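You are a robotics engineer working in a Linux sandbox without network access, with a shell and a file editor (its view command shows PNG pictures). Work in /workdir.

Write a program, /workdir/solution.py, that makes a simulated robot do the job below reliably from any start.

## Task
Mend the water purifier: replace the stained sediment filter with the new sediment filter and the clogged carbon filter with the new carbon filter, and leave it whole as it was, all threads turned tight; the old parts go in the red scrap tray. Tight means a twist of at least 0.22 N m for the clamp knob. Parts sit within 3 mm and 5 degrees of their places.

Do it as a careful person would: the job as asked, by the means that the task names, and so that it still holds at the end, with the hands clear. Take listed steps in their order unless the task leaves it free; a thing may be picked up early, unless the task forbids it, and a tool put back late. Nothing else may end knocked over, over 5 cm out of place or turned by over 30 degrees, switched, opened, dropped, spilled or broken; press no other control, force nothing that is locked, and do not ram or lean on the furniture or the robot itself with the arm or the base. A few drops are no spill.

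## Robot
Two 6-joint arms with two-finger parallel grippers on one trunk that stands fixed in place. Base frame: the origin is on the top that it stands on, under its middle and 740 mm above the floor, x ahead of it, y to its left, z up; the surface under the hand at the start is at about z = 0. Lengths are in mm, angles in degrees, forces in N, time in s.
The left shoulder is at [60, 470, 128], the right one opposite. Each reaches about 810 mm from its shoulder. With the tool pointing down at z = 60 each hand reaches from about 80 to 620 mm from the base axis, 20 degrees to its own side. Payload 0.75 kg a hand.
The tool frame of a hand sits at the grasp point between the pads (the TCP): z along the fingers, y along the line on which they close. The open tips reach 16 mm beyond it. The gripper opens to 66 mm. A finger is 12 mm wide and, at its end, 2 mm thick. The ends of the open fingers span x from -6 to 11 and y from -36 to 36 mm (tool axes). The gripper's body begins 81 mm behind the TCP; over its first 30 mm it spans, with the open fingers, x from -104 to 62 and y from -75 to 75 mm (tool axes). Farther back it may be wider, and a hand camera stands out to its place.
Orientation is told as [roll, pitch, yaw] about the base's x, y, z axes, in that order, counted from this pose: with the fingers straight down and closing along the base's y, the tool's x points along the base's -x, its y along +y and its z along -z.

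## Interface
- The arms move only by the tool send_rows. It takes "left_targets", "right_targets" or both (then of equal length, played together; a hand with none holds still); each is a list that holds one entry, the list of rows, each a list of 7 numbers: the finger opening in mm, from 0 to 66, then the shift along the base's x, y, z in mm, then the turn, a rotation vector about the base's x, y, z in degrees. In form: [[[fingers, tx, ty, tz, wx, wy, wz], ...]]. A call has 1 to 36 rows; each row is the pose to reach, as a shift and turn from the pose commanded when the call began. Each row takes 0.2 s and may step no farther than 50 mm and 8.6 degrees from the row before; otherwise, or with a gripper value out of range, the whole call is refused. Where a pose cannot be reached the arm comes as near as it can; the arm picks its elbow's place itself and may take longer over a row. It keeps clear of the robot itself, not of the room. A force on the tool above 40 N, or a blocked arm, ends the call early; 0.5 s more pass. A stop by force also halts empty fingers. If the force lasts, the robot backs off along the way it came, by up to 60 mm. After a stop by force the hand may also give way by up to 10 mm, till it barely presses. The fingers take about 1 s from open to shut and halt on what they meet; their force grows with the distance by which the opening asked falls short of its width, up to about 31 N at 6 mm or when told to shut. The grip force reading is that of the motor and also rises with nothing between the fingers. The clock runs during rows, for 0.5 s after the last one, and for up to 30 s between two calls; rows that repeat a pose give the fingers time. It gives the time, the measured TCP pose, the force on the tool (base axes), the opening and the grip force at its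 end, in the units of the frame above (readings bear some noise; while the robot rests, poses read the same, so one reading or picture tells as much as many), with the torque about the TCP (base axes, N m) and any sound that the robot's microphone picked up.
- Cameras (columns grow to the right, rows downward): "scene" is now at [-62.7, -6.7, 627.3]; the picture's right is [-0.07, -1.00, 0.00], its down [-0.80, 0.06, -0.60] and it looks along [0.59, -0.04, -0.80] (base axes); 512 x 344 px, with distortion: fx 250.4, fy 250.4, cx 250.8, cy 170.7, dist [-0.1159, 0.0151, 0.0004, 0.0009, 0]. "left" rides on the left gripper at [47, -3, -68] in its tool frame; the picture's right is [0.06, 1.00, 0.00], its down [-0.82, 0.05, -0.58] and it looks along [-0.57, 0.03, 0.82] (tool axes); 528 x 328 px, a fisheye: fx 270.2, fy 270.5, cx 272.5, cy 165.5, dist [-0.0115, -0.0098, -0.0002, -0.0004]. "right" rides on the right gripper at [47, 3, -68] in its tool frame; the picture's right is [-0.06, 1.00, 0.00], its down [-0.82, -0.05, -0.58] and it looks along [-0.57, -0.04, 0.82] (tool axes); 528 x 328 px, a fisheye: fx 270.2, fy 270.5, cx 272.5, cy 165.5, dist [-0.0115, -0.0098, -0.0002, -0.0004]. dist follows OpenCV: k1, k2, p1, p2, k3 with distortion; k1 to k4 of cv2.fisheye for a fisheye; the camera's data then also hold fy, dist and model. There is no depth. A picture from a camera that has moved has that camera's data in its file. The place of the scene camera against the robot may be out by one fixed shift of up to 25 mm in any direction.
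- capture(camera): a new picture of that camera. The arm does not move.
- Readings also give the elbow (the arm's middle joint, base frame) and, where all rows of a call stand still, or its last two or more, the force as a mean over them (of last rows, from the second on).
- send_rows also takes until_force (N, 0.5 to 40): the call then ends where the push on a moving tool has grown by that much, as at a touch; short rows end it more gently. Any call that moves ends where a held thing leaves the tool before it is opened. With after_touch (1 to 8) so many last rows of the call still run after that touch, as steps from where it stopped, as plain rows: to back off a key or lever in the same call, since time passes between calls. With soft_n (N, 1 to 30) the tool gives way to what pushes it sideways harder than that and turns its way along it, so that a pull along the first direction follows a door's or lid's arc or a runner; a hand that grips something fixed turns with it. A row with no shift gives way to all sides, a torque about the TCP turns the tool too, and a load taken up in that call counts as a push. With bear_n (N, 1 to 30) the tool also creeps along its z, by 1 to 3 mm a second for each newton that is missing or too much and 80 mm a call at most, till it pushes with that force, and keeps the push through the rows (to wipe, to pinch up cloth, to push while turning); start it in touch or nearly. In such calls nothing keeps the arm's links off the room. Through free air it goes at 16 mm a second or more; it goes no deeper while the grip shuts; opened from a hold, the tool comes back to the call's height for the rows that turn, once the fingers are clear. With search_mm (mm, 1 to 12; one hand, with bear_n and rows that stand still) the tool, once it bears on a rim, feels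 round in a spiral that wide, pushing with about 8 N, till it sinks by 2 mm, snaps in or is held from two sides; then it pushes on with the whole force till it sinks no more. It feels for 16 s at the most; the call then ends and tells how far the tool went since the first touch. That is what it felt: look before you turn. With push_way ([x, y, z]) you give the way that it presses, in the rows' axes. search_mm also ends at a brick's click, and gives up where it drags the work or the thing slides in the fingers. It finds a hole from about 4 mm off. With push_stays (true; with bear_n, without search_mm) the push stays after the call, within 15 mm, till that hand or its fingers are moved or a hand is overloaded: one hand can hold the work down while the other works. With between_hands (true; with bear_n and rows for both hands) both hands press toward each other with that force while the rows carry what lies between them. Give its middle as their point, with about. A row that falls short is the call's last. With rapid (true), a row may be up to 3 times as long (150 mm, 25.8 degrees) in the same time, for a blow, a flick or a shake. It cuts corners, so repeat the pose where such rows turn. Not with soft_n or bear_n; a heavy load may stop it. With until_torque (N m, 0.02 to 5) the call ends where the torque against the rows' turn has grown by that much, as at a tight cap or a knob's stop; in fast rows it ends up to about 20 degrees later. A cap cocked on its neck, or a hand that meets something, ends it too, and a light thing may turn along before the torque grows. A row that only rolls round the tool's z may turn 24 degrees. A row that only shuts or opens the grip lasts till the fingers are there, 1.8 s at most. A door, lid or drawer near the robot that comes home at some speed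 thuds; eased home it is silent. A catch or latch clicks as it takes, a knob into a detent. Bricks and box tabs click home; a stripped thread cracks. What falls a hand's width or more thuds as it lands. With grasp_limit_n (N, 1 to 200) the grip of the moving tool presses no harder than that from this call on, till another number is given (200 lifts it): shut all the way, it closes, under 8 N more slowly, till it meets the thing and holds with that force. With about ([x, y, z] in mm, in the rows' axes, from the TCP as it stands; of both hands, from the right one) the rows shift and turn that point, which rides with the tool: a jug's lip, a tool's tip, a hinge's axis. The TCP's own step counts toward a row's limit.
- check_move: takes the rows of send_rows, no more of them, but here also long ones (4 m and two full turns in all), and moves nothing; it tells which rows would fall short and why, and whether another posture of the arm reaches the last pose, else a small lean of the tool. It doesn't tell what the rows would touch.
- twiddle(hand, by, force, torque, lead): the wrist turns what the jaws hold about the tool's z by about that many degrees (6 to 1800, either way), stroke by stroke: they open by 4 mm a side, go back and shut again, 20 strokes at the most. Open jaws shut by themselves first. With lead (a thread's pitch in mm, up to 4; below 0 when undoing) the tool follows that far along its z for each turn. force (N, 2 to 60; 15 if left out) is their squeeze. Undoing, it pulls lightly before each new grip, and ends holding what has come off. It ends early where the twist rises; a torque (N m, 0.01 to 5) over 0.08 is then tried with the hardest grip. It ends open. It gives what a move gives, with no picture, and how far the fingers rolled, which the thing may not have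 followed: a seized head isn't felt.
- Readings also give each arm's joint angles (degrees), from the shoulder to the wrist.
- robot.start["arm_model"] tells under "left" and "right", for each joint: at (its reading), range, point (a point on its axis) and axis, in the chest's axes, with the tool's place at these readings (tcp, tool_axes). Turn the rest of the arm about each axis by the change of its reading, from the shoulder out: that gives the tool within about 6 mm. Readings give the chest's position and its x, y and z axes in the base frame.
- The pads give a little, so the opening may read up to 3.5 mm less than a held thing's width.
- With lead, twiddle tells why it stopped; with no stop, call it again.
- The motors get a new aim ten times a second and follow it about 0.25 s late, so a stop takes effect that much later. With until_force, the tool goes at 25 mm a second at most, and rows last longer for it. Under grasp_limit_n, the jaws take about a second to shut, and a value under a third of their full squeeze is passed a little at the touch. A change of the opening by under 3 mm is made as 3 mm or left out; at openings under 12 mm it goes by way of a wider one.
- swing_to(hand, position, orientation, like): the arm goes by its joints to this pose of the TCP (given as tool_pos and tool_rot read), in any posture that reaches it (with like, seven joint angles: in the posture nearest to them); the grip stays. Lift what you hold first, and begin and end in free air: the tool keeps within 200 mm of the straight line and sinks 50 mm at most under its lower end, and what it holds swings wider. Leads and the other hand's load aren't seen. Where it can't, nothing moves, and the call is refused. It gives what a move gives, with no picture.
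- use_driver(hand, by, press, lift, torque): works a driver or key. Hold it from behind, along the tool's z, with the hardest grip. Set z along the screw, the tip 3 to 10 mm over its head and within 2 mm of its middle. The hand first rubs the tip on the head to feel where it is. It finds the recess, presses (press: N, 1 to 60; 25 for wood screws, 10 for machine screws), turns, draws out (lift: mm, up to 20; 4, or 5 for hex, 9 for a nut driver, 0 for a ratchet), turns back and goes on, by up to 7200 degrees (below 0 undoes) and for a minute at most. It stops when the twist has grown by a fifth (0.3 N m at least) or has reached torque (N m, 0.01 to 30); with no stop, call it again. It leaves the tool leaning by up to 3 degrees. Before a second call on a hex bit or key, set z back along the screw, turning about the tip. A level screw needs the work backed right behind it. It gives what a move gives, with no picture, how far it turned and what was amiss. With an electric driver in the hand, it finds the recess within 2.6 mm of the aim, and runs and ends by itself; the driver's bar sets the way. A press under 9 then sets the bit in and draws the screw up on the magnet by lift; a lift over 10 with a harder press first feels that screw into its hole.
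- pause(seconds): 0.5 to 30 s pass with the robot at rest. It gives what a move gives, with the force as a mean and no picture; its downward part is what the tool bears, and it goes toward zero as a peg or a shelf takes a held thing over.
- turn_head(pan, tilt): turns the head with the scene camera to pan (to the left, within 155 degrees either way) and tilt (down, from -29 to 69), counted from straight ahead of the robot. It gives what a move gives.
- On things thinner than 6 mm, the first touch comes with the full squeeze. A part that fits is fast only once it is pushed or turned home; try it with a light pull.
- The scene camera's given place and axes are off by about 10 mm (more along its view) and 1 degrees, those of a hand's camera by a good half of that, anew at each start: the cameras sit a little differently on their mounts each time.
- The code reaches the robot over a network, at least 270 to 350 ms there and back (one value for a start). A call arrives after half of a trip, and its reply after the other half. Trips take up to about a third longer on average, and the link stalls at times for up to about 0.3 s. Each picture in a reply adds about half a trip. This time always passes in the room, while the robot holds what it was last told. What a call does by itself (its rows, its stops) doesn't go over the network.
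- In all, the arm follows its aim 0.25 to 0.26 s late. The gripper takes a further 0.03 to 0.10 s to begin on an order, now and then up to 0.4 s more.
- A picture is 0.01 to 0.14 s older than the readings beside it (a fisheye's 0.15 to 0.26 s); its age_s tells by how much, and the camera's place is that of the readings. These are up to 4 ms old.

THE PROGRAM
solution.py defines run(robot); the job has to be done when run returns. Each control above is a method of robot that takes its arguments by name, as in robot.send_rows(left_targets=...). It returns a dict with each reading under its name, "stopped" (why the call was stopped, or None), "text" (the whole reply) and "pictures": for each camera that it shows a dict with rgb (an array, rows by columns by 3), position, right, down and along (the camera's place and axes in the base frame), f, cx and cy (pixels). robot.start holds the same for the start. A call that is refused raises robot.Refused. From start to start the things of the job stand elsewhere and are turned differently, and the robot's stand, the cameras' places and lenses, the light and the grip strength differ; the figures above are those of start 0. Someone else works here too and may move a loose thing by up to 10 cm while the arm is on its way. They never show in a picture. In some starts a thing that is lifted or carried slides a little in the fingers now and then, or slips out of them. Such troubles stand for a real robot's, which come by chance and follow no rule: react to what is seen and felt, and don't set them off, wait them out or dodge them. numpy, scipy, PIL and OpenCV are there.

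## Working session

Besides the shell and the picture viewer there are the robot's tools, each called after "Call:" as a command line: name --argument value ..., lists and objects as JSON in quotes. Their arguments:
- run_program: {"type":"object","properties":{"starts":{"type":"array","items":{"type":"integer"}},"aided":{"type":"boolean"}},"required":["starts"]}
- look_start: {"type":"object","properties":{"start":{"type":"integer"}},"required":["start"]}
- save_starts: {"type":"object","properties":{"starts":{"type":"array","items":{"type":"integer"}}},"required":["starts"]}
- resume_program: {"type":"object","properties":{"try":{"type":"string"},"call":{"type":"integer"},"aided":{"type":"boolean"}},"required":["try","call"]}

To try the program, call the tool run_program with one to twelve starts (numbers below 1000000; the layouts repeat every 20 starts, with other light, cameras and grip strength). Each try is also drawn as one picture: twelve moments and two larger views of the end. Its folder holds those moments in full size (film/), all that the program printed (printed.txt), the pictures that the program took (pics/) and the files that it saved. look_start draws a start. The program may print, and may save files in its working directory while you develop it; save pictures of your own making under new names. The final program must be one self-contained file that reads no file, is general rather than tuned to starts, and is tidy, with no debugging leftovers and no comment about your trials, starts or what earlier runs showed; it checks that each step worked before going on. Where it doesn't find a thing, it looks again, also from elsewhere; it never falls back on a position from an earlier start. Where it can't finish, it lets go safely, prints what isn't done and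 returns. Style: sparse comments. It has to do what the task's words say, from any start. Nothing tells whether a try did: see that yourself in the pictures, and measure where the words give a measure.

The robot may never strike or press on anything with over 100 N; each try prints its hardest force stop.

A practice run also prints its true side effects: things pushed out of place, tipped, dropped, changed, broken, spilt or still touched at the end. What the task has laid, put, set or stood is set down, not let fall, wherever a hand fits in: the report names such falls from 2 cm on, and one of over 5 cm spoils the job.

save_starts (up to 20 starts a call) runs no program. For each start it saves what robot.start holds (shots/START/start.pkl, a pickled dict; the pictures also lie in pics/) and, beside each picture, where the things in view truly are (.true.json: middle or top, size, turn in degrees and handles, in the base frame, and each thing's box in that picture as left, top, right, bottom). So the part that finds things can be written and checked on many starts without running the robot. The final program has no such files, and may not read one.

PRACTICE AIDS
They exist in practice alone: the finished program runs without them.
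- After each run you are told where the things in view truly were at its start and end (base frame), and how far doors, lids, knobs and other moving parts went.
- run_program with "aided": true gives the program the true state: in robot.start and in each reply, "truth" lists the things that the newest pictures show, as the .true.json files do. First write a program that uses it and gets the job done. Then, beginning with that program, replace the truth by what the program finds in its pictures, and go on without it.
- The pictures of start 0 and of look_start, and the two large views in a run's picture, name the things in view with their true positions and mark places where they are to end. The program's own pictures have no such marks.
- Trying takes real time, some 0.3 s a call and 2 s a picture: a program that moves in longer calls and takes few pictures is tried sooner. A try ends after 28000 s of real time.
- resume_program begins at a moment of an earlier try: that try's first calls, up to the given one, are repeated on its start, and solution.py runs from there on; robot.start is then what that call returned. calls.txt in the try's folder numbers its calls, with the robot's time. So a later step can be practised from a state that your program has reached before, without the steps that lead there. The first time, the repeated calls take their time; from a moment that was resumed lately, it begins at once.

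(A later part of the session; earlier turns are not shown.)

```bash
cd /workdir; mkdir -p dev; cat > dev/lib0.py <<'E'
import numpy as np, cv2, pickle
from scipy.spatial.transform import Rotation as Rot
np.set_printoptions(precision=1,suppress=True,linewidth=200)
DOWN=np.diag([-1.,1,-1])
SH={'left':np.array([60,470,128.]),'right':np.array([60,-470,128.])}
def rv(v): return Rot.from_rotvec(np.radians(v)).as_matrix()
def vr(R): return np.degrees(Rot.from_matrix(R).as_rotvec())
def rpy(a): return Rot.from_euler('xyz',a,degrees=True).as_matrix()@DOWN
def ori(yaw,tilt=0,spin=0): return rv([0,0,yaw])@rv([0,-tilt,0])@rv([0,0,spin])@DOWN
def azim(h,p): return np.degrees(np.arctan2(p[1]-SH[h][1],p[0]-SH[h][0]))
class B:
    def __init__(s,robot):
        s.r=robot; s.last=robot.start; s.grip={h:66. for h in SH}; s.log=[]
    def call(s,name,**k):
        o=getattr(s.r,name)(**k)
        s.last={**s.last,**o}
        s.log.append((name,k,o))
        if o.get('stopped'): print('  STOP',o['stopped'])
        return o
    def pose(s,h): return np.array(s.last[h+'_tool_pos']),rpy(s.last[h+'_tool_rot'])
    def show(s,h,tag=''):
        L=s.last
        print(tag,'t',L['time_s'],h,L[h+'_tool_pos'],L[h+'_tool_rot'],'F',L[h+'_contact_force'],'T',L[h+'_torque'],'w',L[h+'_gripper_width'],L[h+'_grasp_force'],'q',L[h+'_joint angles'])
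    def rel(s,h,d,w=(0,0,0),step=30,ang=7,hold=1,g=None,**k):
        d=np.array(d,float);w=np.array(w,float)
        if g is not None: s.grip[h]=g
        n=max(1,int(np.ceil(max(np.linalg.norm(d)/step,np.linalg.norm(w)/ang))))
        n=min(n,36-hold)
        rows=[[s.grip[h],*(d*i/n),*(w*i/n)] for i in range(1,n+1)]
        rows+=[rows[-1]]*hold
        return s.call('send_rows',**{h+'_targets':[[[float(x) for x in r] for r in rows]]},**k)
    def go(s,h,p,R=None,n=1,**k):
        for i in range(n):
            p0,R0=s.pose(h)
            o=s.rel(h,np.array(p)-p0,vr(R@R0.T) if R is not None else (0,0,0),**k)
        return o
    def cap(s,c):
        return s.call('capture',camera=c)
    def save(s): pickle.dump(s.log,open('log.pkl','wb'))
def truth(o): return {t['name']:t for t in o.get('truth',[])}
E
cat > dev/e1.py <<'E'
def run(robot):
    b=B(robot); T=truth(robot.start)
    c=np.array(T['purifier cover']['centre'])
    h='right'
    o=b.go(h,[400,-150,300],ori(15,10)); print(o['text']); print(o.keys(), o['pictures'].keys())
    o=b.cap(h); print(o['text'])
    b.go(h,[440,-170,260],ori(0,20)); b.cap(h)
    b.go(h,[440,-10,260],ori(0,20)); b.cap(h)
    b.go(h,[300,-250,320],ori(50,10))
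    b.go(h,[200,-250,120],ori(70,20)); b.cap(h)
    b.go(h,[200,-230,50],ori(70,50)); b.cap(h)
    b.go(h,[200,-250,300],ori(60,10))
    a=azim(h,c)
    b.go(h,[c[0],c[1],260],ori(a),n=2); b.show(h); b.cap(h)
    b.go(h,[c[0],c[1],225],ori(a),n=2); b.show(h); b.cap(h)
    b.save()
E
cat dev/lib0.py dev/e1.py > solution.py
```

```text
(no output)
```

Call:
run_program --starts '[0]' --aided true

```text
start 0: the program ran to its end; ended at 26 s after 18 calls; force stops 0; side effects: none; picture: runs/003_start0/film.png
truly, at the start (base frame, mm): water purifier middle [245.0, -114.0, 83.0], turned -132.0 degrees; new sediment filter middle [299.0, 289.0, 54.0], turned -87.0 degrees; new carbon filter middle [302.0, 217.0, 54.0], turned -87.0 degrees; membrane filter middle [267.0, -147.0, 76.0], turned -132.0 degrees; mineral filter middle [318.0, -91.0, 76.0], turned -132.0 degrees; purifier cover middle [264.0, -94.0, 164.0], turned -132.0 degrees; stained sediment filter middle [261.0, -40.0, 76.0], turned -132.0 degrees; clogged carbon filter middle [210.0, -96.0, 76.0], turned -132.0 degrees; scrap top [302.0, -334.0, 4.0], turned -90.0 degrees; red scrap tray middle [302.0, -334.0, 15.0], turned -90.0 degrees; blue shorts middle [461.0, 478.0, 34.0], its own corners (two of the hem, then the upper outer ends) [[471.0, 524.0, 1.0], [342.0, 515.0, 1.0], [343.0, 410.0, 6.0], [491.0, 385.0, 2.0]], the middle of its top edge [385.0, 458.0, 1.0], 18% lying open; purple spares tray middle [300.0, 253.0, 7.0], turned -87.0 degrees; purifier leaflet middle [549.0, -86.0, 133.0], turned -90.0 degrees
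truly, at the end (base frame, mm): water purifier middle [245.0, -114.0, 83.0], turned -132.0 degrees; new sediment filter middle [299.0, 289.0, 54.0], turned -87.0 degrees; new carbon filter middle [302.0, 217.0, 54.0], turned -87.0 degrees; mineral filter middle [318.0, -91.0, 76.0], turned -132.0 degrees; purifier cover middle [264.0, -94.0, 164.0], turned -132.0 degrees; stained sediment filter middle [261.0, -40.0, 76.0], turned -132.0 degrees; clogged carbon filter middle [210.0, -96.0, 76.0], turned -132.0 degrees; scrap top [302.0, -334.0, 4.0], turned -90.0 degrees; purifier leaflet middle [549.0, -86.0, 133.0], turned -90.0 degrees; red scrap tray middle [302.0, -334.0, 15.0], turned -90.0 degrees; blue shorts middle [461.0, 478.0, 34.0], its own corners (two of the hem, then the upper outer ends) [[471.0, 524.0, 1.0], [342.0, 515.0, 1.0], [343.0, 410.0, 6.0], [491.0, 385.0, 2.0]], the middle of its top edge [385.0, 458.0, 1.0], 18% lying open; purple spares tray middle [300.0, 253.0, 7.0], turned -87.0 degrees
time_s: 2.4
left_tool_pos: [300.1, 469.4, 323.8]
left_tool_rot: [0.1, 0.9, 0.1]
left_contact_force: [0.2, -0.6, 0.7]
left_torque: [0.0, 0.03, 0.03]
left_gripper_width: 66.0
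left_grasp_force: 0.1
left_joint angles: [0.2, -19.1, 0.0, 91.1, -0.1, 109.0, 0.3]
left_elbow: [17.8, 470.0, 430.9]
right_tool_pos: [399.8, -151.4, 295.6]
right_tool_rot: [0.1, -9.5, 14.6]
right_contact_force: [-6.5, -6.7, -6.1]
right_torque: [0.12, 0.01, -0.06]
right_gripper_width: 66.0
right_grasp_force: 0.0
right_joint angles: [45.1, 19.0, 0.0, 51.5, -4.8, 101.2, 29.2]
right_elbow: [169.0, -360.9, 392.0]
right joints allow a turn about the tool's z of: [140.0, -200.0]
chest position: [0.2, -0.1, 128.2]
chest axes: [[1.0, 0.0, 0.0], [0.0, 1.0, 0.0], [0.0, 0.0, 1.0]]
head pan, tilt: [-3.9, 53.5]
dict_keys(['stopped', 'text', 'time_s', 'left_tool_pos', 'left_tool_rot', 'left_contact_force', 'left_torque', 'left_gripper_width', 'left_grasp_force', 'left_joint angles', 'left_elbow', 'right_tool_pos', 'right_tool_rot', 'right_contact_force', 'right_torque', 'right_gripper_width', 'right_grasp_force', 'right_joint angles', 'right_elbow', "right joints allow a turn about the tool's z of", 'chest position', 'chest axes', 'head pan, tilt', 'truth', 'pictures']) dict_keys([])
taken
 t 22.7 right [264.3, -92.6, 261.0] [-0.1, 0.2, 61.5] F [-3.0, -6.8, -3.7] T [-0.02, 0.02, 0.06] w 66.0 0.1 q [61.6, 15.1, 0.0, 63.6, -0.1, 101.5, 0.1]
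 t 25.8 right [263.5, -93.6, 224.1] [-0.1, 0.0, 61.5] F [3.5, 6.8, 1.3] T [0.05, -0.06, -0.05] w 66.0 0.0 q [61.6, 13.6, 0.0, 72.9, -0.1, 93.5, 0.1]
```

```bash
cd /workdir; ls runs/003_start0 runs/003_start0/pics runs/003_start0/film; cat runs/003_start0/calls.txt | cut -c1-200; cat > mont.py <<'E'
import sys,cv2,numpy as np
# mont.py out cols scale files...
out,cols,sc=sys.argv[1],int(sys.argv[2]),float(sys.argv[3])
ims=[]
for f in sys.argv[4:]:
    im=cv2.imread(f); im=cv2.resize(im,None,fx=sc,fy=sc,interpolation=cv2.INTER_CUBIC if sc>1 else cv2.INTER_AREA)
    cv2.putText(im,f.split('/')[-1][:-4],(5,15),0,0.5,(0,255,255),1); ims.append(im)
H=max(i.shape[0] for i in ims);W=max(i.shape[1] for i in ims)
ims=[cv2.copyMakeBorder(i,0,H-i.shape[0],0,W-i.shape[1],0) for i in ims]
while len(ims)%cols: ims.append(np.zeros_like(ims[0]))
cv2.imwrite(out,np.vstack([np.hstack(ims[k:k+cols]) for k in range(0,len(ims),cols)]))
E
python3 mont.py v/m.png 2 1.6 $(ls runs/003_start0/pics/*right.png | tail -6)
```

```text
runs/003_start0:
calls.txt
film
film.png
log.pkl
pics
printed.txt
solution.py

runs/003_start0/film:
00_0s.png
01_0s.png
02_7s.png
03_7s.png
04_13s.png
05_13s.png
06_19s.png
07_19s.png
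08_25s.png
09_25s.png
10_26s.png
11_26s.png

runs/003_start0/pics:
000_left.json
000_left.png
000_right.json
000_right.png
000_scene.json
000_scene.png
002_right.json
002_right.png
004_right.json
004_right.png
007_right.json
007_right.png
011_right.json
011_right.png
013_right.json
013_right.png
018_right.json
018_right.png
022_right.json
022_right.png
1 2.4 s send_rows
2 2.7 s capture
3 4.4 s send_rows
4 4.7 s capture
5 6.8 s send_rows
6 7.0 s capture
7 10.1 s send_rows
8 12.7 s send_rows
9 13.0 s capture
10 15.5 s send_rows
11 15.8 s capture
12 19.3 s send_rows
13 21.5 s send_rows
14 22.7 s send_rows
15 23.0 s capture
16 24.6 s send_rows
17 25.8 s send_rows
18 26.0 s capture
```

View /workdir/v/m.png

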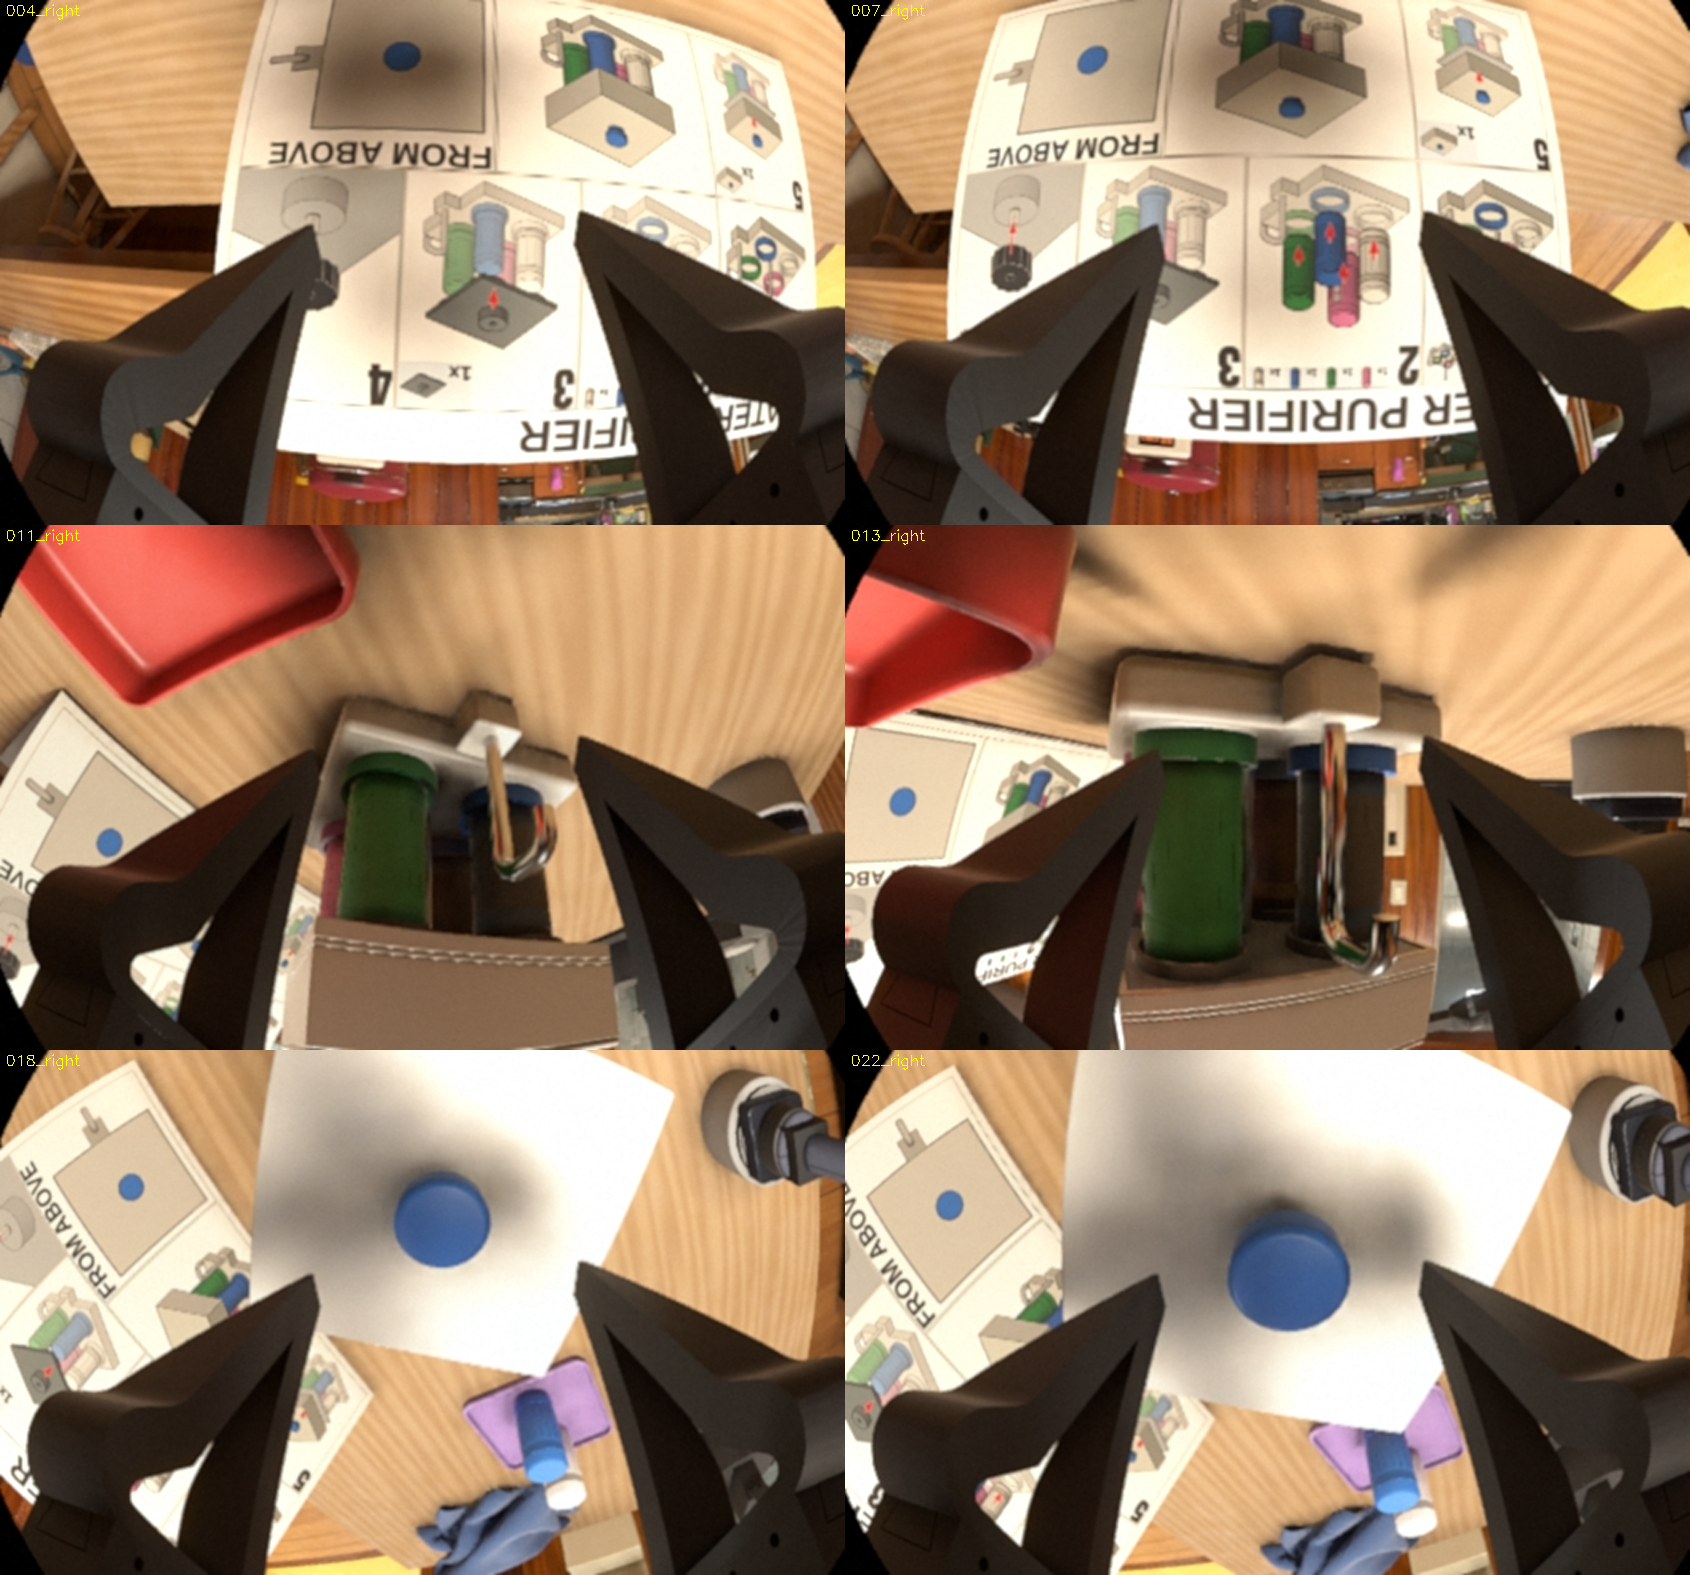

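```bash
cd /workdir; cat > dev/e2.py <<'E'
def run(robot):
    b=B(robot)
    c=np.array([264,-94,0.]); h='right'; a=azim(h,c)
    b.go(h,[c[0],c[1],197],ori(a),n=1,step=10); b.show(h); b.cap(h)
    b.rel(h,[0,0,0],g=0,hold=3); b.show(h,'grip'); b.cap(h)
    b.rel(h,[0,0,30],step=5); b.show(h,'lift'); b.cap(h)
    o=b.rel(h,[0,0,50],step=10); b.show(h,'lift'); o=b.cap('scene'); print(truth(o).get('purifier cover'))
    b.go(h,[90,-200,280],step=20); b.show(h)
    b.go(h,[90,-200,100],step=20); b.show(h); b.cap(h)
    b.rel(h,[0,0,-40],step=4,until_force=6); b.show(h); o=b.cap('scene'); print(o['truth'])
    b.rel(h,[0,0,0],g=66,hold=3); b.show(h)
    b.rel(h,[0,0,200]); 
    b.go(h,[c[0],c[1],260],ori(a),n=2); b.show(h); b.cap(h)
    b.go(h,[c[0],c[1],195],ori(a),n=2); b.show(h); b.cap(h)
    b.go(h,[c[0]-40,c[1]-90,190],ori(a,40),n=1); b.show(h); b.cap(h)
    b.save()
E
cat dev/lib0.py dev/e2.py > solution.py
```

```text
(no output)
```

Call:
resume_program --try "runs/003_start0" --call 18 --aided true

```text
start 0: the program ran to its end; ended at 59 s after 23 calls; force stops 0; side effects: none; picture: runs/004_start0/film.png
truly, at the start (base frame, mm): water purifier middle [245.0, -114.0, 83.0], turned -132.0 degrees; new sediment filter middle [299.0, 289.0, 54.0], turned -87.0 degrees; new carbon filter middle [302.0, 217.0, 54.0], turned -87.0 degrees; membrane filter middle [267.0, -147.0, 76.0], turned -132.0 degrees; mineral filter middle [318.0, -91.0, 76.0], turned -132.0 degrees; purifier cover middle [264.0, -94.0, 164.0], turned -132.0 degrees; stained sediment filter middle [261.0, -40.0, 76.0], turned -132.0 degrees; clogged carbon filter middle [210.0, -96.0, 76.0], turned -132.0 degrees; scrap top [302.0, -334.0, 4.0], turned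 -90.0 degrees; red scrap tray middle [302.0, -334.0, 15.0], turned -90.0 degrees; blue shorts middle [461.0, 478.0, 34.0], its own corners (two of the hem, then the upper outer ends) [[471.0, 524.0, 1.0], [342.0, 515.0, 1.0], [343.0, 410.0, 6.0], [491.0, 385.0, 2.0]], the middle of its top edge [385.0, 458.0, 1.0], 18% lying open; purple spares tray middle [300.0, 253.0, 7.0], turned -87.0 degrees; purifier leaflet middle [549.0, -86.0, 133.0], turned -90.0 degrees
truly, at the end (base frame, mm): water purifier middle [245.0, -114.0, 83.0], turned -132.0 degrees; new sediment filter middle [299.0, 289.0, 54.0], turned -87.0 degrees; new carbon filter middle [302.0, 217.0, 54.0], turned -87.0 degrees; membrane filter middle [267.0, -147.0, 76.0], turned -132.0 degrees; mineral filter middle [318.0, -91.0, 76.0], turned -132.0 degrees; filter head middle [264.0, -94.0, 135.0], turned -132.0 degrees; purifier cover middle [109.0, -187.0, 81.0], turned -128.0 degrees; clamp knob middle [264.0, -94.0, 162.0], turned -132.0 degrees; stained sediment filter middle [261.0, -40.0, 76.0], turned -132.0 degrees; clogged carbon filter middle [210.0, -96.0, 76.0], turned -132.0 degrees; red scrap tray middle [302.0, -334.0, 15.0], turned -90.0 degrees; blue shorts middle [461.0, 478.0, 34.0], its own corners (two of the hem, then the upper outer ends) [[471.0, 524.0, 1.0], [342.0, 515.0, 1.0], [343.0, 410.0, 6.0], [491.0, 385.0, 2.0]], the middle of its top edge [385.0, 458.0, 1.0], 18% lying open; purifier leaflet middle [549.0, -86.0, 133.0], turned -90.0 degrees; purple spares tray middle [300.0, 253.0, 7.0], turned -87.0 degrees
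, 'foot_top_z': [0.0, 166.0]}, {'name': 'new sediment filter', 'centre': [299.0, 289.0, 54.0], 'size': [44.0, 44.0, 100.0], 'yaw': -87.0, 'tilt': 0, 'foot_top_z': [4.0, 104.0]}, {'name': 'new carbon filter', 'centre': [302.0, 217.0, 54.0], 'size': [44.0, 44.0, 100.0], 'yaw': -87.0, 'tilt': 0, 'foot_top_z': [4.0, 104.0]}, {'name': 'mineral filter', 'centre': [318.0, -91.0, 76.0], 'size': [44.0, 44.0, 100.0], 'yaw': -132.0, 'tilt': 0, 'foot_top_z': [26.0, 126.0]}, {'name': 'filter head', 'centre': [264.0, -94.0, 135.0], 'size': [140.0, 140.0, 33.0], 'yaw': -132.0, 'tilt': 0, 'foot_top_z': [119.0, 152.0]}, {'name': 'purifier cover', 'centre': [103.0, -185.0, 81.0], 'size': [150.0, 150.0, 78.0], 'yaw': -129.0, 'tilt': 47, 'foot_top_z': [0.0, 163.0]}, {'name': 'clamp knob', 'centre': [264.0, -94.0, 162.0], 'size': [36.0, 36.0, 21.0], 'yaw': -132.0, 'tilt': 0, 'foot_top_z': [152.0, 173.0]}, {'name': 'stained sediment filter', 'centre': [261.0, -40.0, 76.0], 'size': [44.0, 44.0, 100.0], 'yaw': -132.0, 'tilt': 0, 'foot_top_z': [26.0, 126.0]}, {'name': 'clogged carbon filter', 'centre': [210.0, -96.0, 76.0], 'size': [44.0, 44.0, 100.0], 'yaw': -132.0, 'tilt': 0, 'foot_top_z': [26.0, 126.0]}, {'name': 'scrap', 'top': [302.0, -334.0, 4.0], 'size': [142.0, 142.0], 'yaw': -90.0}, {'name': 'red scrap tray', 'centre': [302.0, -334.0, 15.0], 'size': [150.0, 150.0, 30.0], 'yaw': -90.0, 'tilt': 0, 'foot_top_z': [0.0, 30.0]}, {'name': 'blue shorts', 'centre': [461.0, 478.0, 34.0], 'corners': [[566.0, 423.0, 1.0], [535.0, 571.0, 34.0], [312.0, 516.0, 2.0], [337.0, 397.0, 3.0]], 'top_z': 115.0, 'own_corners': [[471.0, 524.0, 1.0], [342.0, 515.0, 1.0], [343.0, 410.0, 6.0], [491.0, 385.0, 2.0]], 'lies_open': 0.18, 'neck': [385.0, 458.0, 1.0]}, {'name': 'purple spares tray', 'centre': [300.0, 253.0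, 7.0], 'size': [150.0, 150.0, 13.0], 'yaw': -87.0, 'tilt': 0, 'foot_top_z': [0.0, 13.0]}]
 t 46.5 right [90.0, -203.4, 105.6] [0.2, -2.3, 61.4] F [0.5, 1.2, -0.3] T [-0.05, 0.05, -0.03] w 65.7 0.1 q [84.1, -13.2, 0.0, 128.6, -0.8, 62.5, 23.0]
 t 52.6 right [264.2, -93.0, 258.3] [0.1, 0.1, 61.4] F [-2.4, -2.1, -1.0] T [0.0, 0.11, -0.03] w 65.7 0.0 q [61.5, 14.8, 0.0, 64.6, 0.1, 100.7, 0.1]
 t 55.8 right [264.9, -93.8, 193.9] [0.0, -0.1, 61.6] F [3.5, 6.3, 1.1] T [0.08, 0.05, -0.07] w 65.7 0.0 q [61.4, 13.6, 0.0, 78.6, 0.0, 87.7, -0.2]
 t 58.5 right [223.2, -186.4, 199.0] [-0.6, -40.8, 62.3] F [1.5, 4.9, 1.9] T [-0.13, 0.03, -0.02] w 65.7 0.0 q [59.2, -29.4, 0.0, 132.5, 2.4, 36.1, -4.3]
```

```bash
cd /workdir; grep -v "^\[{" runs/004_start0/printed.txt | cut -c1-250; ls runs/004_start0/pics/*.png;  python3 mont.py v/m.png 3 1.1 $(ls runs/004_start0/pics/*.png | tail -9)
```

```text
 t 27.8 right [263.2, -94.4, 200.1] [-0.1, -0.2, 61.5] F [3.9, 6.8, 3.1] T [-0.09, -0.03, -0.04] w 66.0 0.1 q [61.6, 13.2, 0.0, 78.1, -0.1, 88.6, 0.1]
grip t 30.4 right [262.5, -95.0, 200.2] [0.0, -0.2, 61.7] F [3.0, 3.7, 0.0] T [-0.07, -0.08, 0.04] w 32.9 30.9 q [61.6, 13.0, 0.0, 78.3, 0.0, 88.5, -0.1]
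lift t 33.1 right [261.5, -96.1, 229.0] [0.0, 0.0, 61.7] F [-3.7, -4.9, -6.3] T [0.01, -0.08, -0.04] w 32.9 30.9 q [61.7, 13.0, 0.0, 72.8, 0.0, 94.3, 0.0]
lift t 35.5 right [261.4, -95.7, 282.7] [0.0, -0.4, 61.8] F [-3.7, -8.2, -7.5] T [0.02, -0.1, 0.06] w 32.9 31.2 q [61.7, 14.9, 0.0, 59.7, 0.0, 105.1, -0.1]
{'name': 'purifier cover', 'centre': [262.0, -95.0, 246.0], 'size': [150.0, 150.0, 78.0], 'yaw': -132.0, 'tilt': 1, 'foot_top_z': [206.0, 287.0]}
 t 39.2 right [90.2, -195.5, 281.3] [-0.2, -0.7, 61.7] F [2.3, 4.3, 1.0] T [0.06, 0.05, 0.11] w 32.9 30.4 q [84.1, -15.3, 0.0, 96.1, -0.5, 98.6, 22.3]
 t 42.2 right [90.7, -202.9, 110.2] [0.0, -2.3, 61.4] F [-0.8, 1.0, 8.5] T [-0.26, -0.47, -0.1] w 32.9 31.2 q [84.1, -13.4, 0.0, 127.8, -0.9, 63.5, 23.0]
  STOP stopped in row 3 (right hand): the force on the tool changed by as much as was asked; the commanded pose now lies on the row's line, as far along as the tool got
 t 44.1 right [90.4, -203.7, 105.5] [0.1, -2.3, 61.4] F [0.3, 0.9, 2.0] T [-0.04, -0.02, -0.01] w 32.7 30.7 q [84.1, -13.2, 0.0, 128.6, -0.9, 62.5, 23.0]
 t 46.5 right [90.0, -203.4, 105.6] [0.2, -2.3, 61.4] F [0.5, 1.2, -0.3] T [-0.05, 0.05, -0.03] w 65.7 0.1 q [84.1, -13.2, 0.0, 128.6, -0.8, 62.5, 23.0]
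 t 52.6 right [264.2, -93.0, 258.3] [0.1, 0.1, 61.4] F [-2.4, -2.1, -1.0] T [0.0, 0.11, -0.03] w 65.7 0.0 q [61.5, 14.8, 0.0, 64.6, 0.1, 100.7, 0.1]
 t 55.8 right [264.9, -93.8, 193.9] [0.0, -0.1, 61.6] F [3.5, 6.3, 1.1] T [0.08, 0.05, -0.07] w 65.7 0.0 q [61.4, 13.6, 0.0, 78.6, 0.0, 87.7, -0.2]
 t 58.5 right [223.2, -186.4, 199.0] [-0.6, -40.8, 62.3] F [1.5, 4.9, 1.9] T [-0.13, 0.03, -0.02] w 65.7 0.0 q [59.2, -29.4, 0.0, 132.5, 2.4, 36.1, -4.3]
runs/004_start0/pics/023_right.png
runs/004_start0/pics/025_right.png
runs/004_start0/pics/028_right.png
runs/004_start0/pics/030_right.png
runs/004_start0/pics/033_scene.png
runs/004_start0/pics/037_right.png
runs/004_start0/pics/039_scene.png
runs/004_start0/pics/045_right.png
runs/004_start0/pics/048_right.png
runs/004_start0/pics/051_right.png
```

View /workdir/v/m.png

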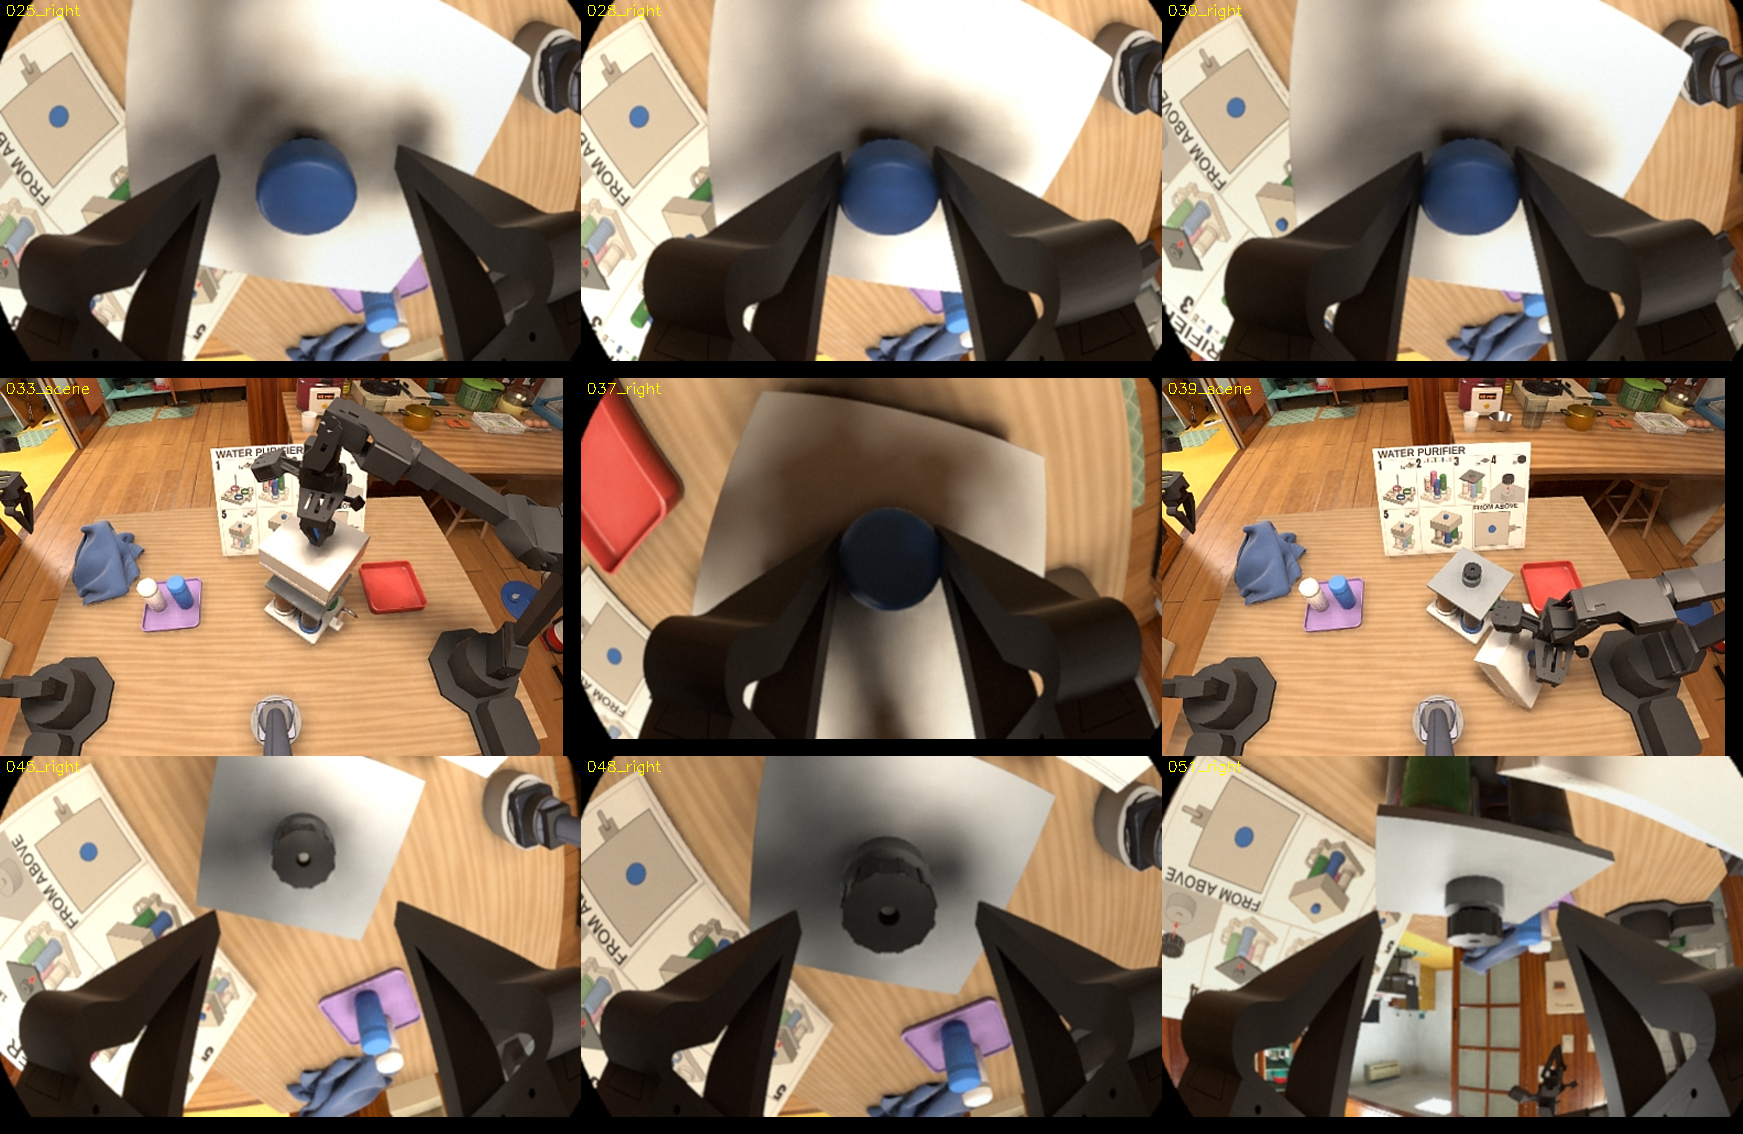

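```bash
cd /workdir; cat > dev/cam.py <<'E'
import numpy as np, cv2, json
from scipy.spatial.transform import Rotation as Rot
def loadpic(f):
    p=json.load(open(f[:-4]+'.json')); p={k:(np.array(v) if isinstance(v,list) else v) for k,v in p.items()}
    p['rgb']=cv2.imread(f)[:,:,::-1].copy(); return p
def campose(p):
    R=np.array([p['right'],p['down'],p['along']]).T
    u,_,vt=np.linalg.svd(R); return u@vt,np.array(p['position'],float)
def projc(p,X):
    X=np.asarray(X,float); k=p['dist']
    if p['model']=='fisheye':
        r=np.hypot(X[...,0],X[...,1])+1e-9; th=np.arctan2(r,X[...,2]); t2=th*th
        s=th*(1+t2*(k[0]+t2*(k[1]+t2*(k[2]+t2*k[3]))))/r
        x,y=X[...,0]*s,X[...,1]*s
    else:
        a,b=X[...,0]/X[...,2],X[...,1]/X[...,2]; r2=a*a+b*b; s=1+r2*(k[0]+r2*(k[1]+r2*k[4]))
        x=a*s+2*k[2]*a*b+k[3]*(r2+2*a*a); y=b*s+k[2]*(r2+2*b*b)+2*k[3]*a*b
    return np.stack([p['f']*x+p['cx'],p['fy']*y+p['cy']],-1)
def proj(p,X,pose=None):
    R,t=pose or campose(p); return projc(p,(np.asarray(X,float)-t)@R)
E
python3 -c "
import sys; sys.path.insert(0,'dev')
from cam import *
ims=[]
for i in range(20):
    p=loadpic(f'shots/{i}/pics/000_scene.png')
    x,y=np.meshgrid(np.arange(700,-250,-4.),np.arange(700,-700,-4.),indexing='ij')
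    uv=proj(p,np.stack([x,y,0*x],-1)).astype('f4')
    im=cv2.remap(p['rgb'],uv[...,0],uv[...,1],cv2.INTER_LINEAR)[:,:,::-1].copy()
    for gx in range(-200,700,100):
        for gy in range(-600,700,100): cv2.circle(im,((700-gy)//4,(700-gx)//4),2 if gx==0 or gy==0 else 1,(0,255,0),-1)
    cv2.putText(im,str(i),(5,20),0,.7,(0,255,255),2); ims.append(im)
cv2.imwrite('v/m.png',np.vstack([np.hstack(ims[k:k+5]) for k in range(0,20,5)]))
"
```

```text
(no output)
```

View /workdir/v/m.png

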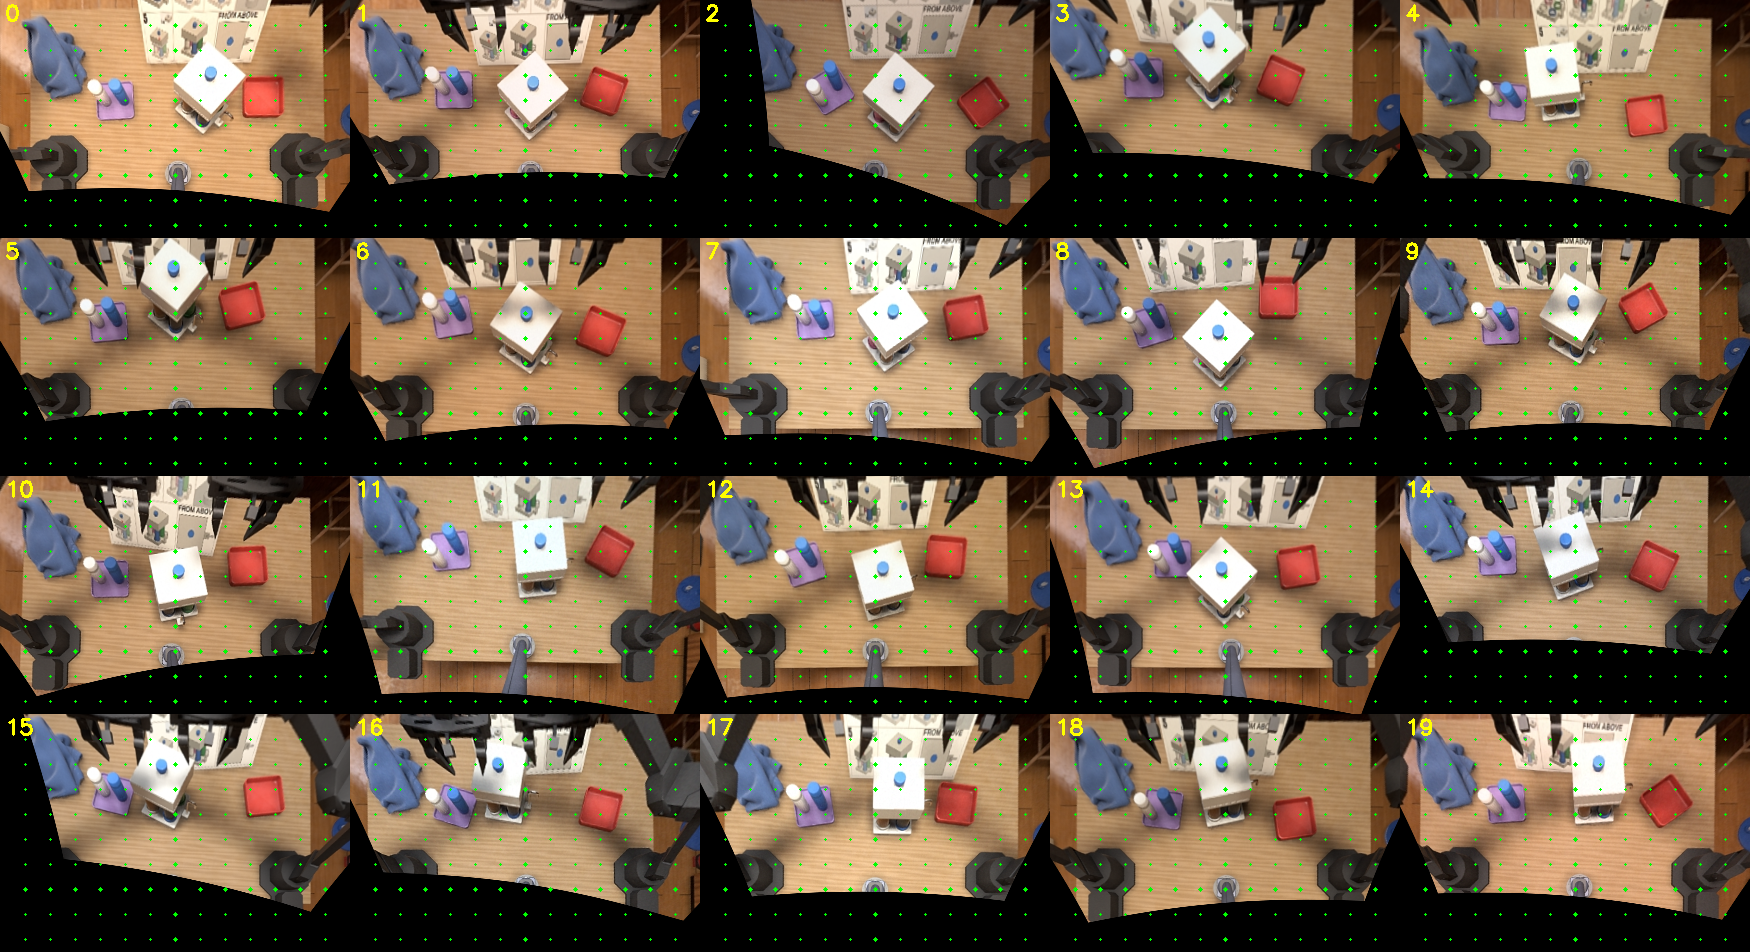

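```bash
cd /workdir; cat >> dev/lib0.py <<'E'
def tr(o,*names):
    for n,t in truth(o).items():
        if any(k in n for k in names): print('    TRUE',n,t.get('centre'),'yaw',t.get('yaw'),'tilt',t.get('tilt'),t.get('foot_top_z'))
def txt(o): print('   TEXT',[l for l in o['text'].split('\n') if not l.startswith(('left','right','chest','head','time'))])
E
cat > dev/e3.py <<'E'
def run(robot):
    b=B(robot)
    c=np.array([268,1,0.]); 
    b.go('right',[250,-280,300],ori(40)); 
    h='left'; a=azim(h,c)
    b.go(h,[c[0],c[1],260],ori(a,15),n=2); b.show(h); b.cap(h)
    b.go(h,[c[0],c[1],198],ori(a,15),n=2,step=10); b.show(h); b.cap(h)
    b.rel(h,[0,0,0],g=0,hold=3); b.show(h,'grip'); b.cap(h)
    b.rel(h,[0,0,70],step=10); b.show(h,'lift'); tr(b.cap(h),'cover')
    b.go(h,[70,200,270],ori(-88,15),step=20); b.show(h)
    b.go(h,[70,200,90],step=20); b.show(h); tr(b.cap(h),'cover')
    b.rel(h,[0,0,-30],step=4,until_force=6); b.show(h); tr(b.cap(h),'cover')
    b.rel(h,[0,0,0],g=66,hold=3); b.show(h)
    b.rel(h,[0,0,70]); tr(b.cap(h),'cover')
    b.go(h,[200,280,300],ori(-50))
    h='right'; a=azim(h,c)
    b.go(h,[c[0],c[1],220],ori(a),n=2); b.show(h); b.cap(h)
    b.go(h,[c[0],c[1],170],ori(a),n=2,step=10); b.show(h); b.cap(h)
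    b.rel(h,[0,0,0],g=44,hold=3); b.show(h); b.cap(h)
    for i in range(1):
        o=b.call('twiddle',hand=h,by=-360,force=25,lead=-2); txt(o); b.show(h); tr(b.cap(h),'knob','head','water')
    b.save()
E
cat dev/lib0.py dev/e3.py > solution.py
```

```text
(no output)
```

Call:
run_program --starts '[6]' --aided true

```text
start 6: the program ran to its end; ended at 77 s after 30 calls; force stops 0; side effects: none; picture: runs/005_start6/film.png
truly, at the start (base frame, mm): water purifier middle [252.0, -22.0, 83.0], turned -125.0 degrees; new sediment filter middle [385.0, 326.0, 54.0], turned -81.0 degrees; new carbon filter middle [397.0, 255.0, 54.0], turned -81.0 degrees; purifier cover middle [268.0, 1.0, 164.0], turned -125.0 degrees; stained sediment filter middle [258.0, 53.0, 76.0], turned -125.0 degrees; clogged carbon filter middle [215.0, -9.0, 76.0], turned -125.0 degrees; scrap top [330.0, -288.0, 4.0], turned -113.0 degrees; red scrap tray middle [330.0, -288.0, 15.0], turned -113.0 degrees; purple spares tray middle [391.0, 291.0, 7.0], turned -81.0 degrees; purifier leaflet middle [612.0, 96.0, 133.0], turned -88.0 degrees
truly, at the end (base frame, mm): water purifier middle [252.0, -22.0, 83.0], turned -125.0 degrees; new sediment filter middle [385.0, 326.0, 54.0], turned -81.0 degrees; new carbon filter middle [397.0, 255.0, 54.0], turned -81.0 degrees; membrane filter middle [278.0, -52.0, 76.0], turned -125.0 degrees; mineral filter middle [321.0, 10.0, 76.0], turned -125.0 degrees; filter head middle [268.0, 1.0, 135.0], turned -125.0 degrees; purifier cover middle [77.0, 199.0, 39.0], turned -146.0 degrees; clamp knob middle [268.0, 1.0, 162.0], turned -117.0 degrees; stained sediment filter middle [258.0, 53.0, 76.0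], turned -125.0 degrees; clogged carbon filter middle [215.0, -9.0, 76.0], turned -125.0 degrees; scrap top [330.0, -288.0, 4.0], turned -113.0 degrees; red scrap tray middle [330.0, -288.0, 15.0], turned -113.0 degrees; purple spares tray middle [391.0, 291.0, 7.0], turned -81.0 degrees; purifier leaflet middle [612.0, 96.0, 133.0], turned -88.0 degrees
, 69.1, 0.0, 75.2, -0.1]
grip t 13.4 left [271.4, 2.8, 195.7] [0.5, -15.0, -65.7] F [5.0, -6.5, 4.9] T [0.21, -0.17, -0.06] w 32.8 33.1 q [65.8, 20.6, 0.0, 69.2, -0.5, 75.3, 0.2]
lift t 16.2 left [267.5, 3.9, 263.6] [0.1, -14.5, -65.7] F [-4.6, 10.4, -7.8] T [-0.06, -0.12, -0.04] w 32.8 33.4 q [66.1, 22.5, 0.0, 53.1, -0.2, 90.0, 0.3]
    TRUE purifier cover [263.0, 1.0, 232.0] yaw -125.0 tilt 2 [189.0, 275.0]
 t 20.5 left [70.2, 194.8, 277.4] [-0.2, -15.4, -88.1] F [1.8, -4.8, 2.0] T [-0.08, -0.06, -0.05] w 32.8 33.2 q [87.6, -25.3, 0.0, 106.6, 0.3, 83.3, -0.5]
 t 23.6 left [68.3, 205.9, 93.2] [-0.1, -16.0, -88.1] F [1.7, -0.7, 1.3] T [0.1, 0.04, -0.04] w 32.8 32.2 q [88.0, -21.4, 0.0, 140.0, 0.2, 45.4, -0.3]
    TRUE purifier cover [61.0, 201.0, 61.0] yaw -146.0 tilt 4 [15.0, 106.0]
  STOP stopped in row 9 (left hand): the force on the tool changed by as much as was asked; the commanded pose now lies on the row's line, as far along as the tool got
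 t 26.7 left [68.8, 200.6, 71.4] [-0.1, -17.2, -88.2] F [-0.3, -3.1, -0.2] T [-0.19, -0.01, 0.03] w 32.8 33.1 q [88.1, -18.2, 0.0, 142.6, 0.2, 38.5, -0.3]
    TRUE purifier cover [62.0, 198.0, 39.0] yaw -146.0 tilt 0 [0.0, 78.0]
 t 29.2 left [68.4, 201.4, 71.7] [-0.1, -17.0, -88.2] F [0.1, -0.2, -0.1] T [-0.07, -0.02, 0.0] w 65.8 0.0 q [88.1, -18.3, 0.0, 142.6, 0.2, 38.8, -0.3]
    TRUE purifier cover [77.0, 199.0, 39.0] yaw -146.0 tilt 0 [0.0, 78.0]
 t 38.2 right [268.7, 1.3, 219.2] [0.0, 0.2, 66.3] F [-3.5, -7.6, -3.7] T [-0.01, 0.06, -0.03] w 66.1 0.0 q [66.1, 37.5, 0.0, 35.2, 0.0, 107.5, -0.2]
 t 42.0 right [268.1, 1.1, 168.8] [-0.2, 0.2, 66.3] F [3.8, 8.7, -0.2] T [0.08, 0.03, 0.03] w 66.1 0.0 q [66.2, 34.0, 0.0, 51.3, -0.2, 95.0, -0.1]
 t 44.5 right [270.9, 0.0, 170.0] [-0.2, -0.4, 66.0] F [6.5, 11.2, 3.1] T [-0.07, 0.0, 0.03] w 44.1 0.6 q [65.9, 33.4, 0.0, 51.9, -0.2, 94.3, -0.1]
  STOP the force on the tool changed by as much as was asked; the commanded pose is now the measured one
   TEXT ['stopped: the force on the tool changed by as much as was asked; the commanded pose is now the measured one', 'fingers rolled: -8.0', 'strokes: 1']
 t 75.9 right [273.5, -2.9, 183.6] [0.3, 0.6, 127.6] F [-1.1, -3.5, -2.4] T [0.06, -0.01, 0.04] w 66.1 0.0 q [65.5, 34.2, 0.0, 47.9, -0.4, 98.4, -62.2]
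    TRUE water purifier [252.0, -22.0, 83.0] yaw -125.0 tilt 0 [0.0, 166.0]
    TRUE filter head [268.0, 1.0, 135.0] yaw -125.0 tilt 0 [119.0, 152.0]
    TRUE clamp knob [268.0, 1.0, 162.0] yaw -117.0 tilt 0 [152.0, 173.0]
```

```bash
cd /workdir; head -3 runs/005_start6/printed.txt | cut -c1-250; python3 mont.py v/m.png 4 0.85 $(ls runs/005_start6/pics/*.png | tail -11) runs/005_start6/film/11*
```

```text
 t 6.6 left [268.2, -0.1, 260.7] [-0.2, -15.0, -66.4] F [2.1, -2.5, 2.8] T [0.07, 0.07, -0.05] w 66.1 0.0 q [66.0, 22.8, 0.0, 53.3, 0.3, 88.9, -0.5]
 t 10.7 left [268.6, 0.6, 196.3] [0.0, -15.1, -66.1] F [1.9, -2.9, 2.7] T [-0.04, -0.14, -0.12] w 66.1 0.1 q [66.0, 20.7, 0.0, 69.1, 0.0, 75.2, -0.1]
grip t 13.4 left [271.4, 2.8, 195.7] [0.5, -15.0, -65.7] F [5.0, -6.5, 4.9] T [0.21, -0.17, -0.06] w 32.8 33.1 q [65.8, 20.6, 0.0, 69.2, -0.5, 75.3, 0.2]
```

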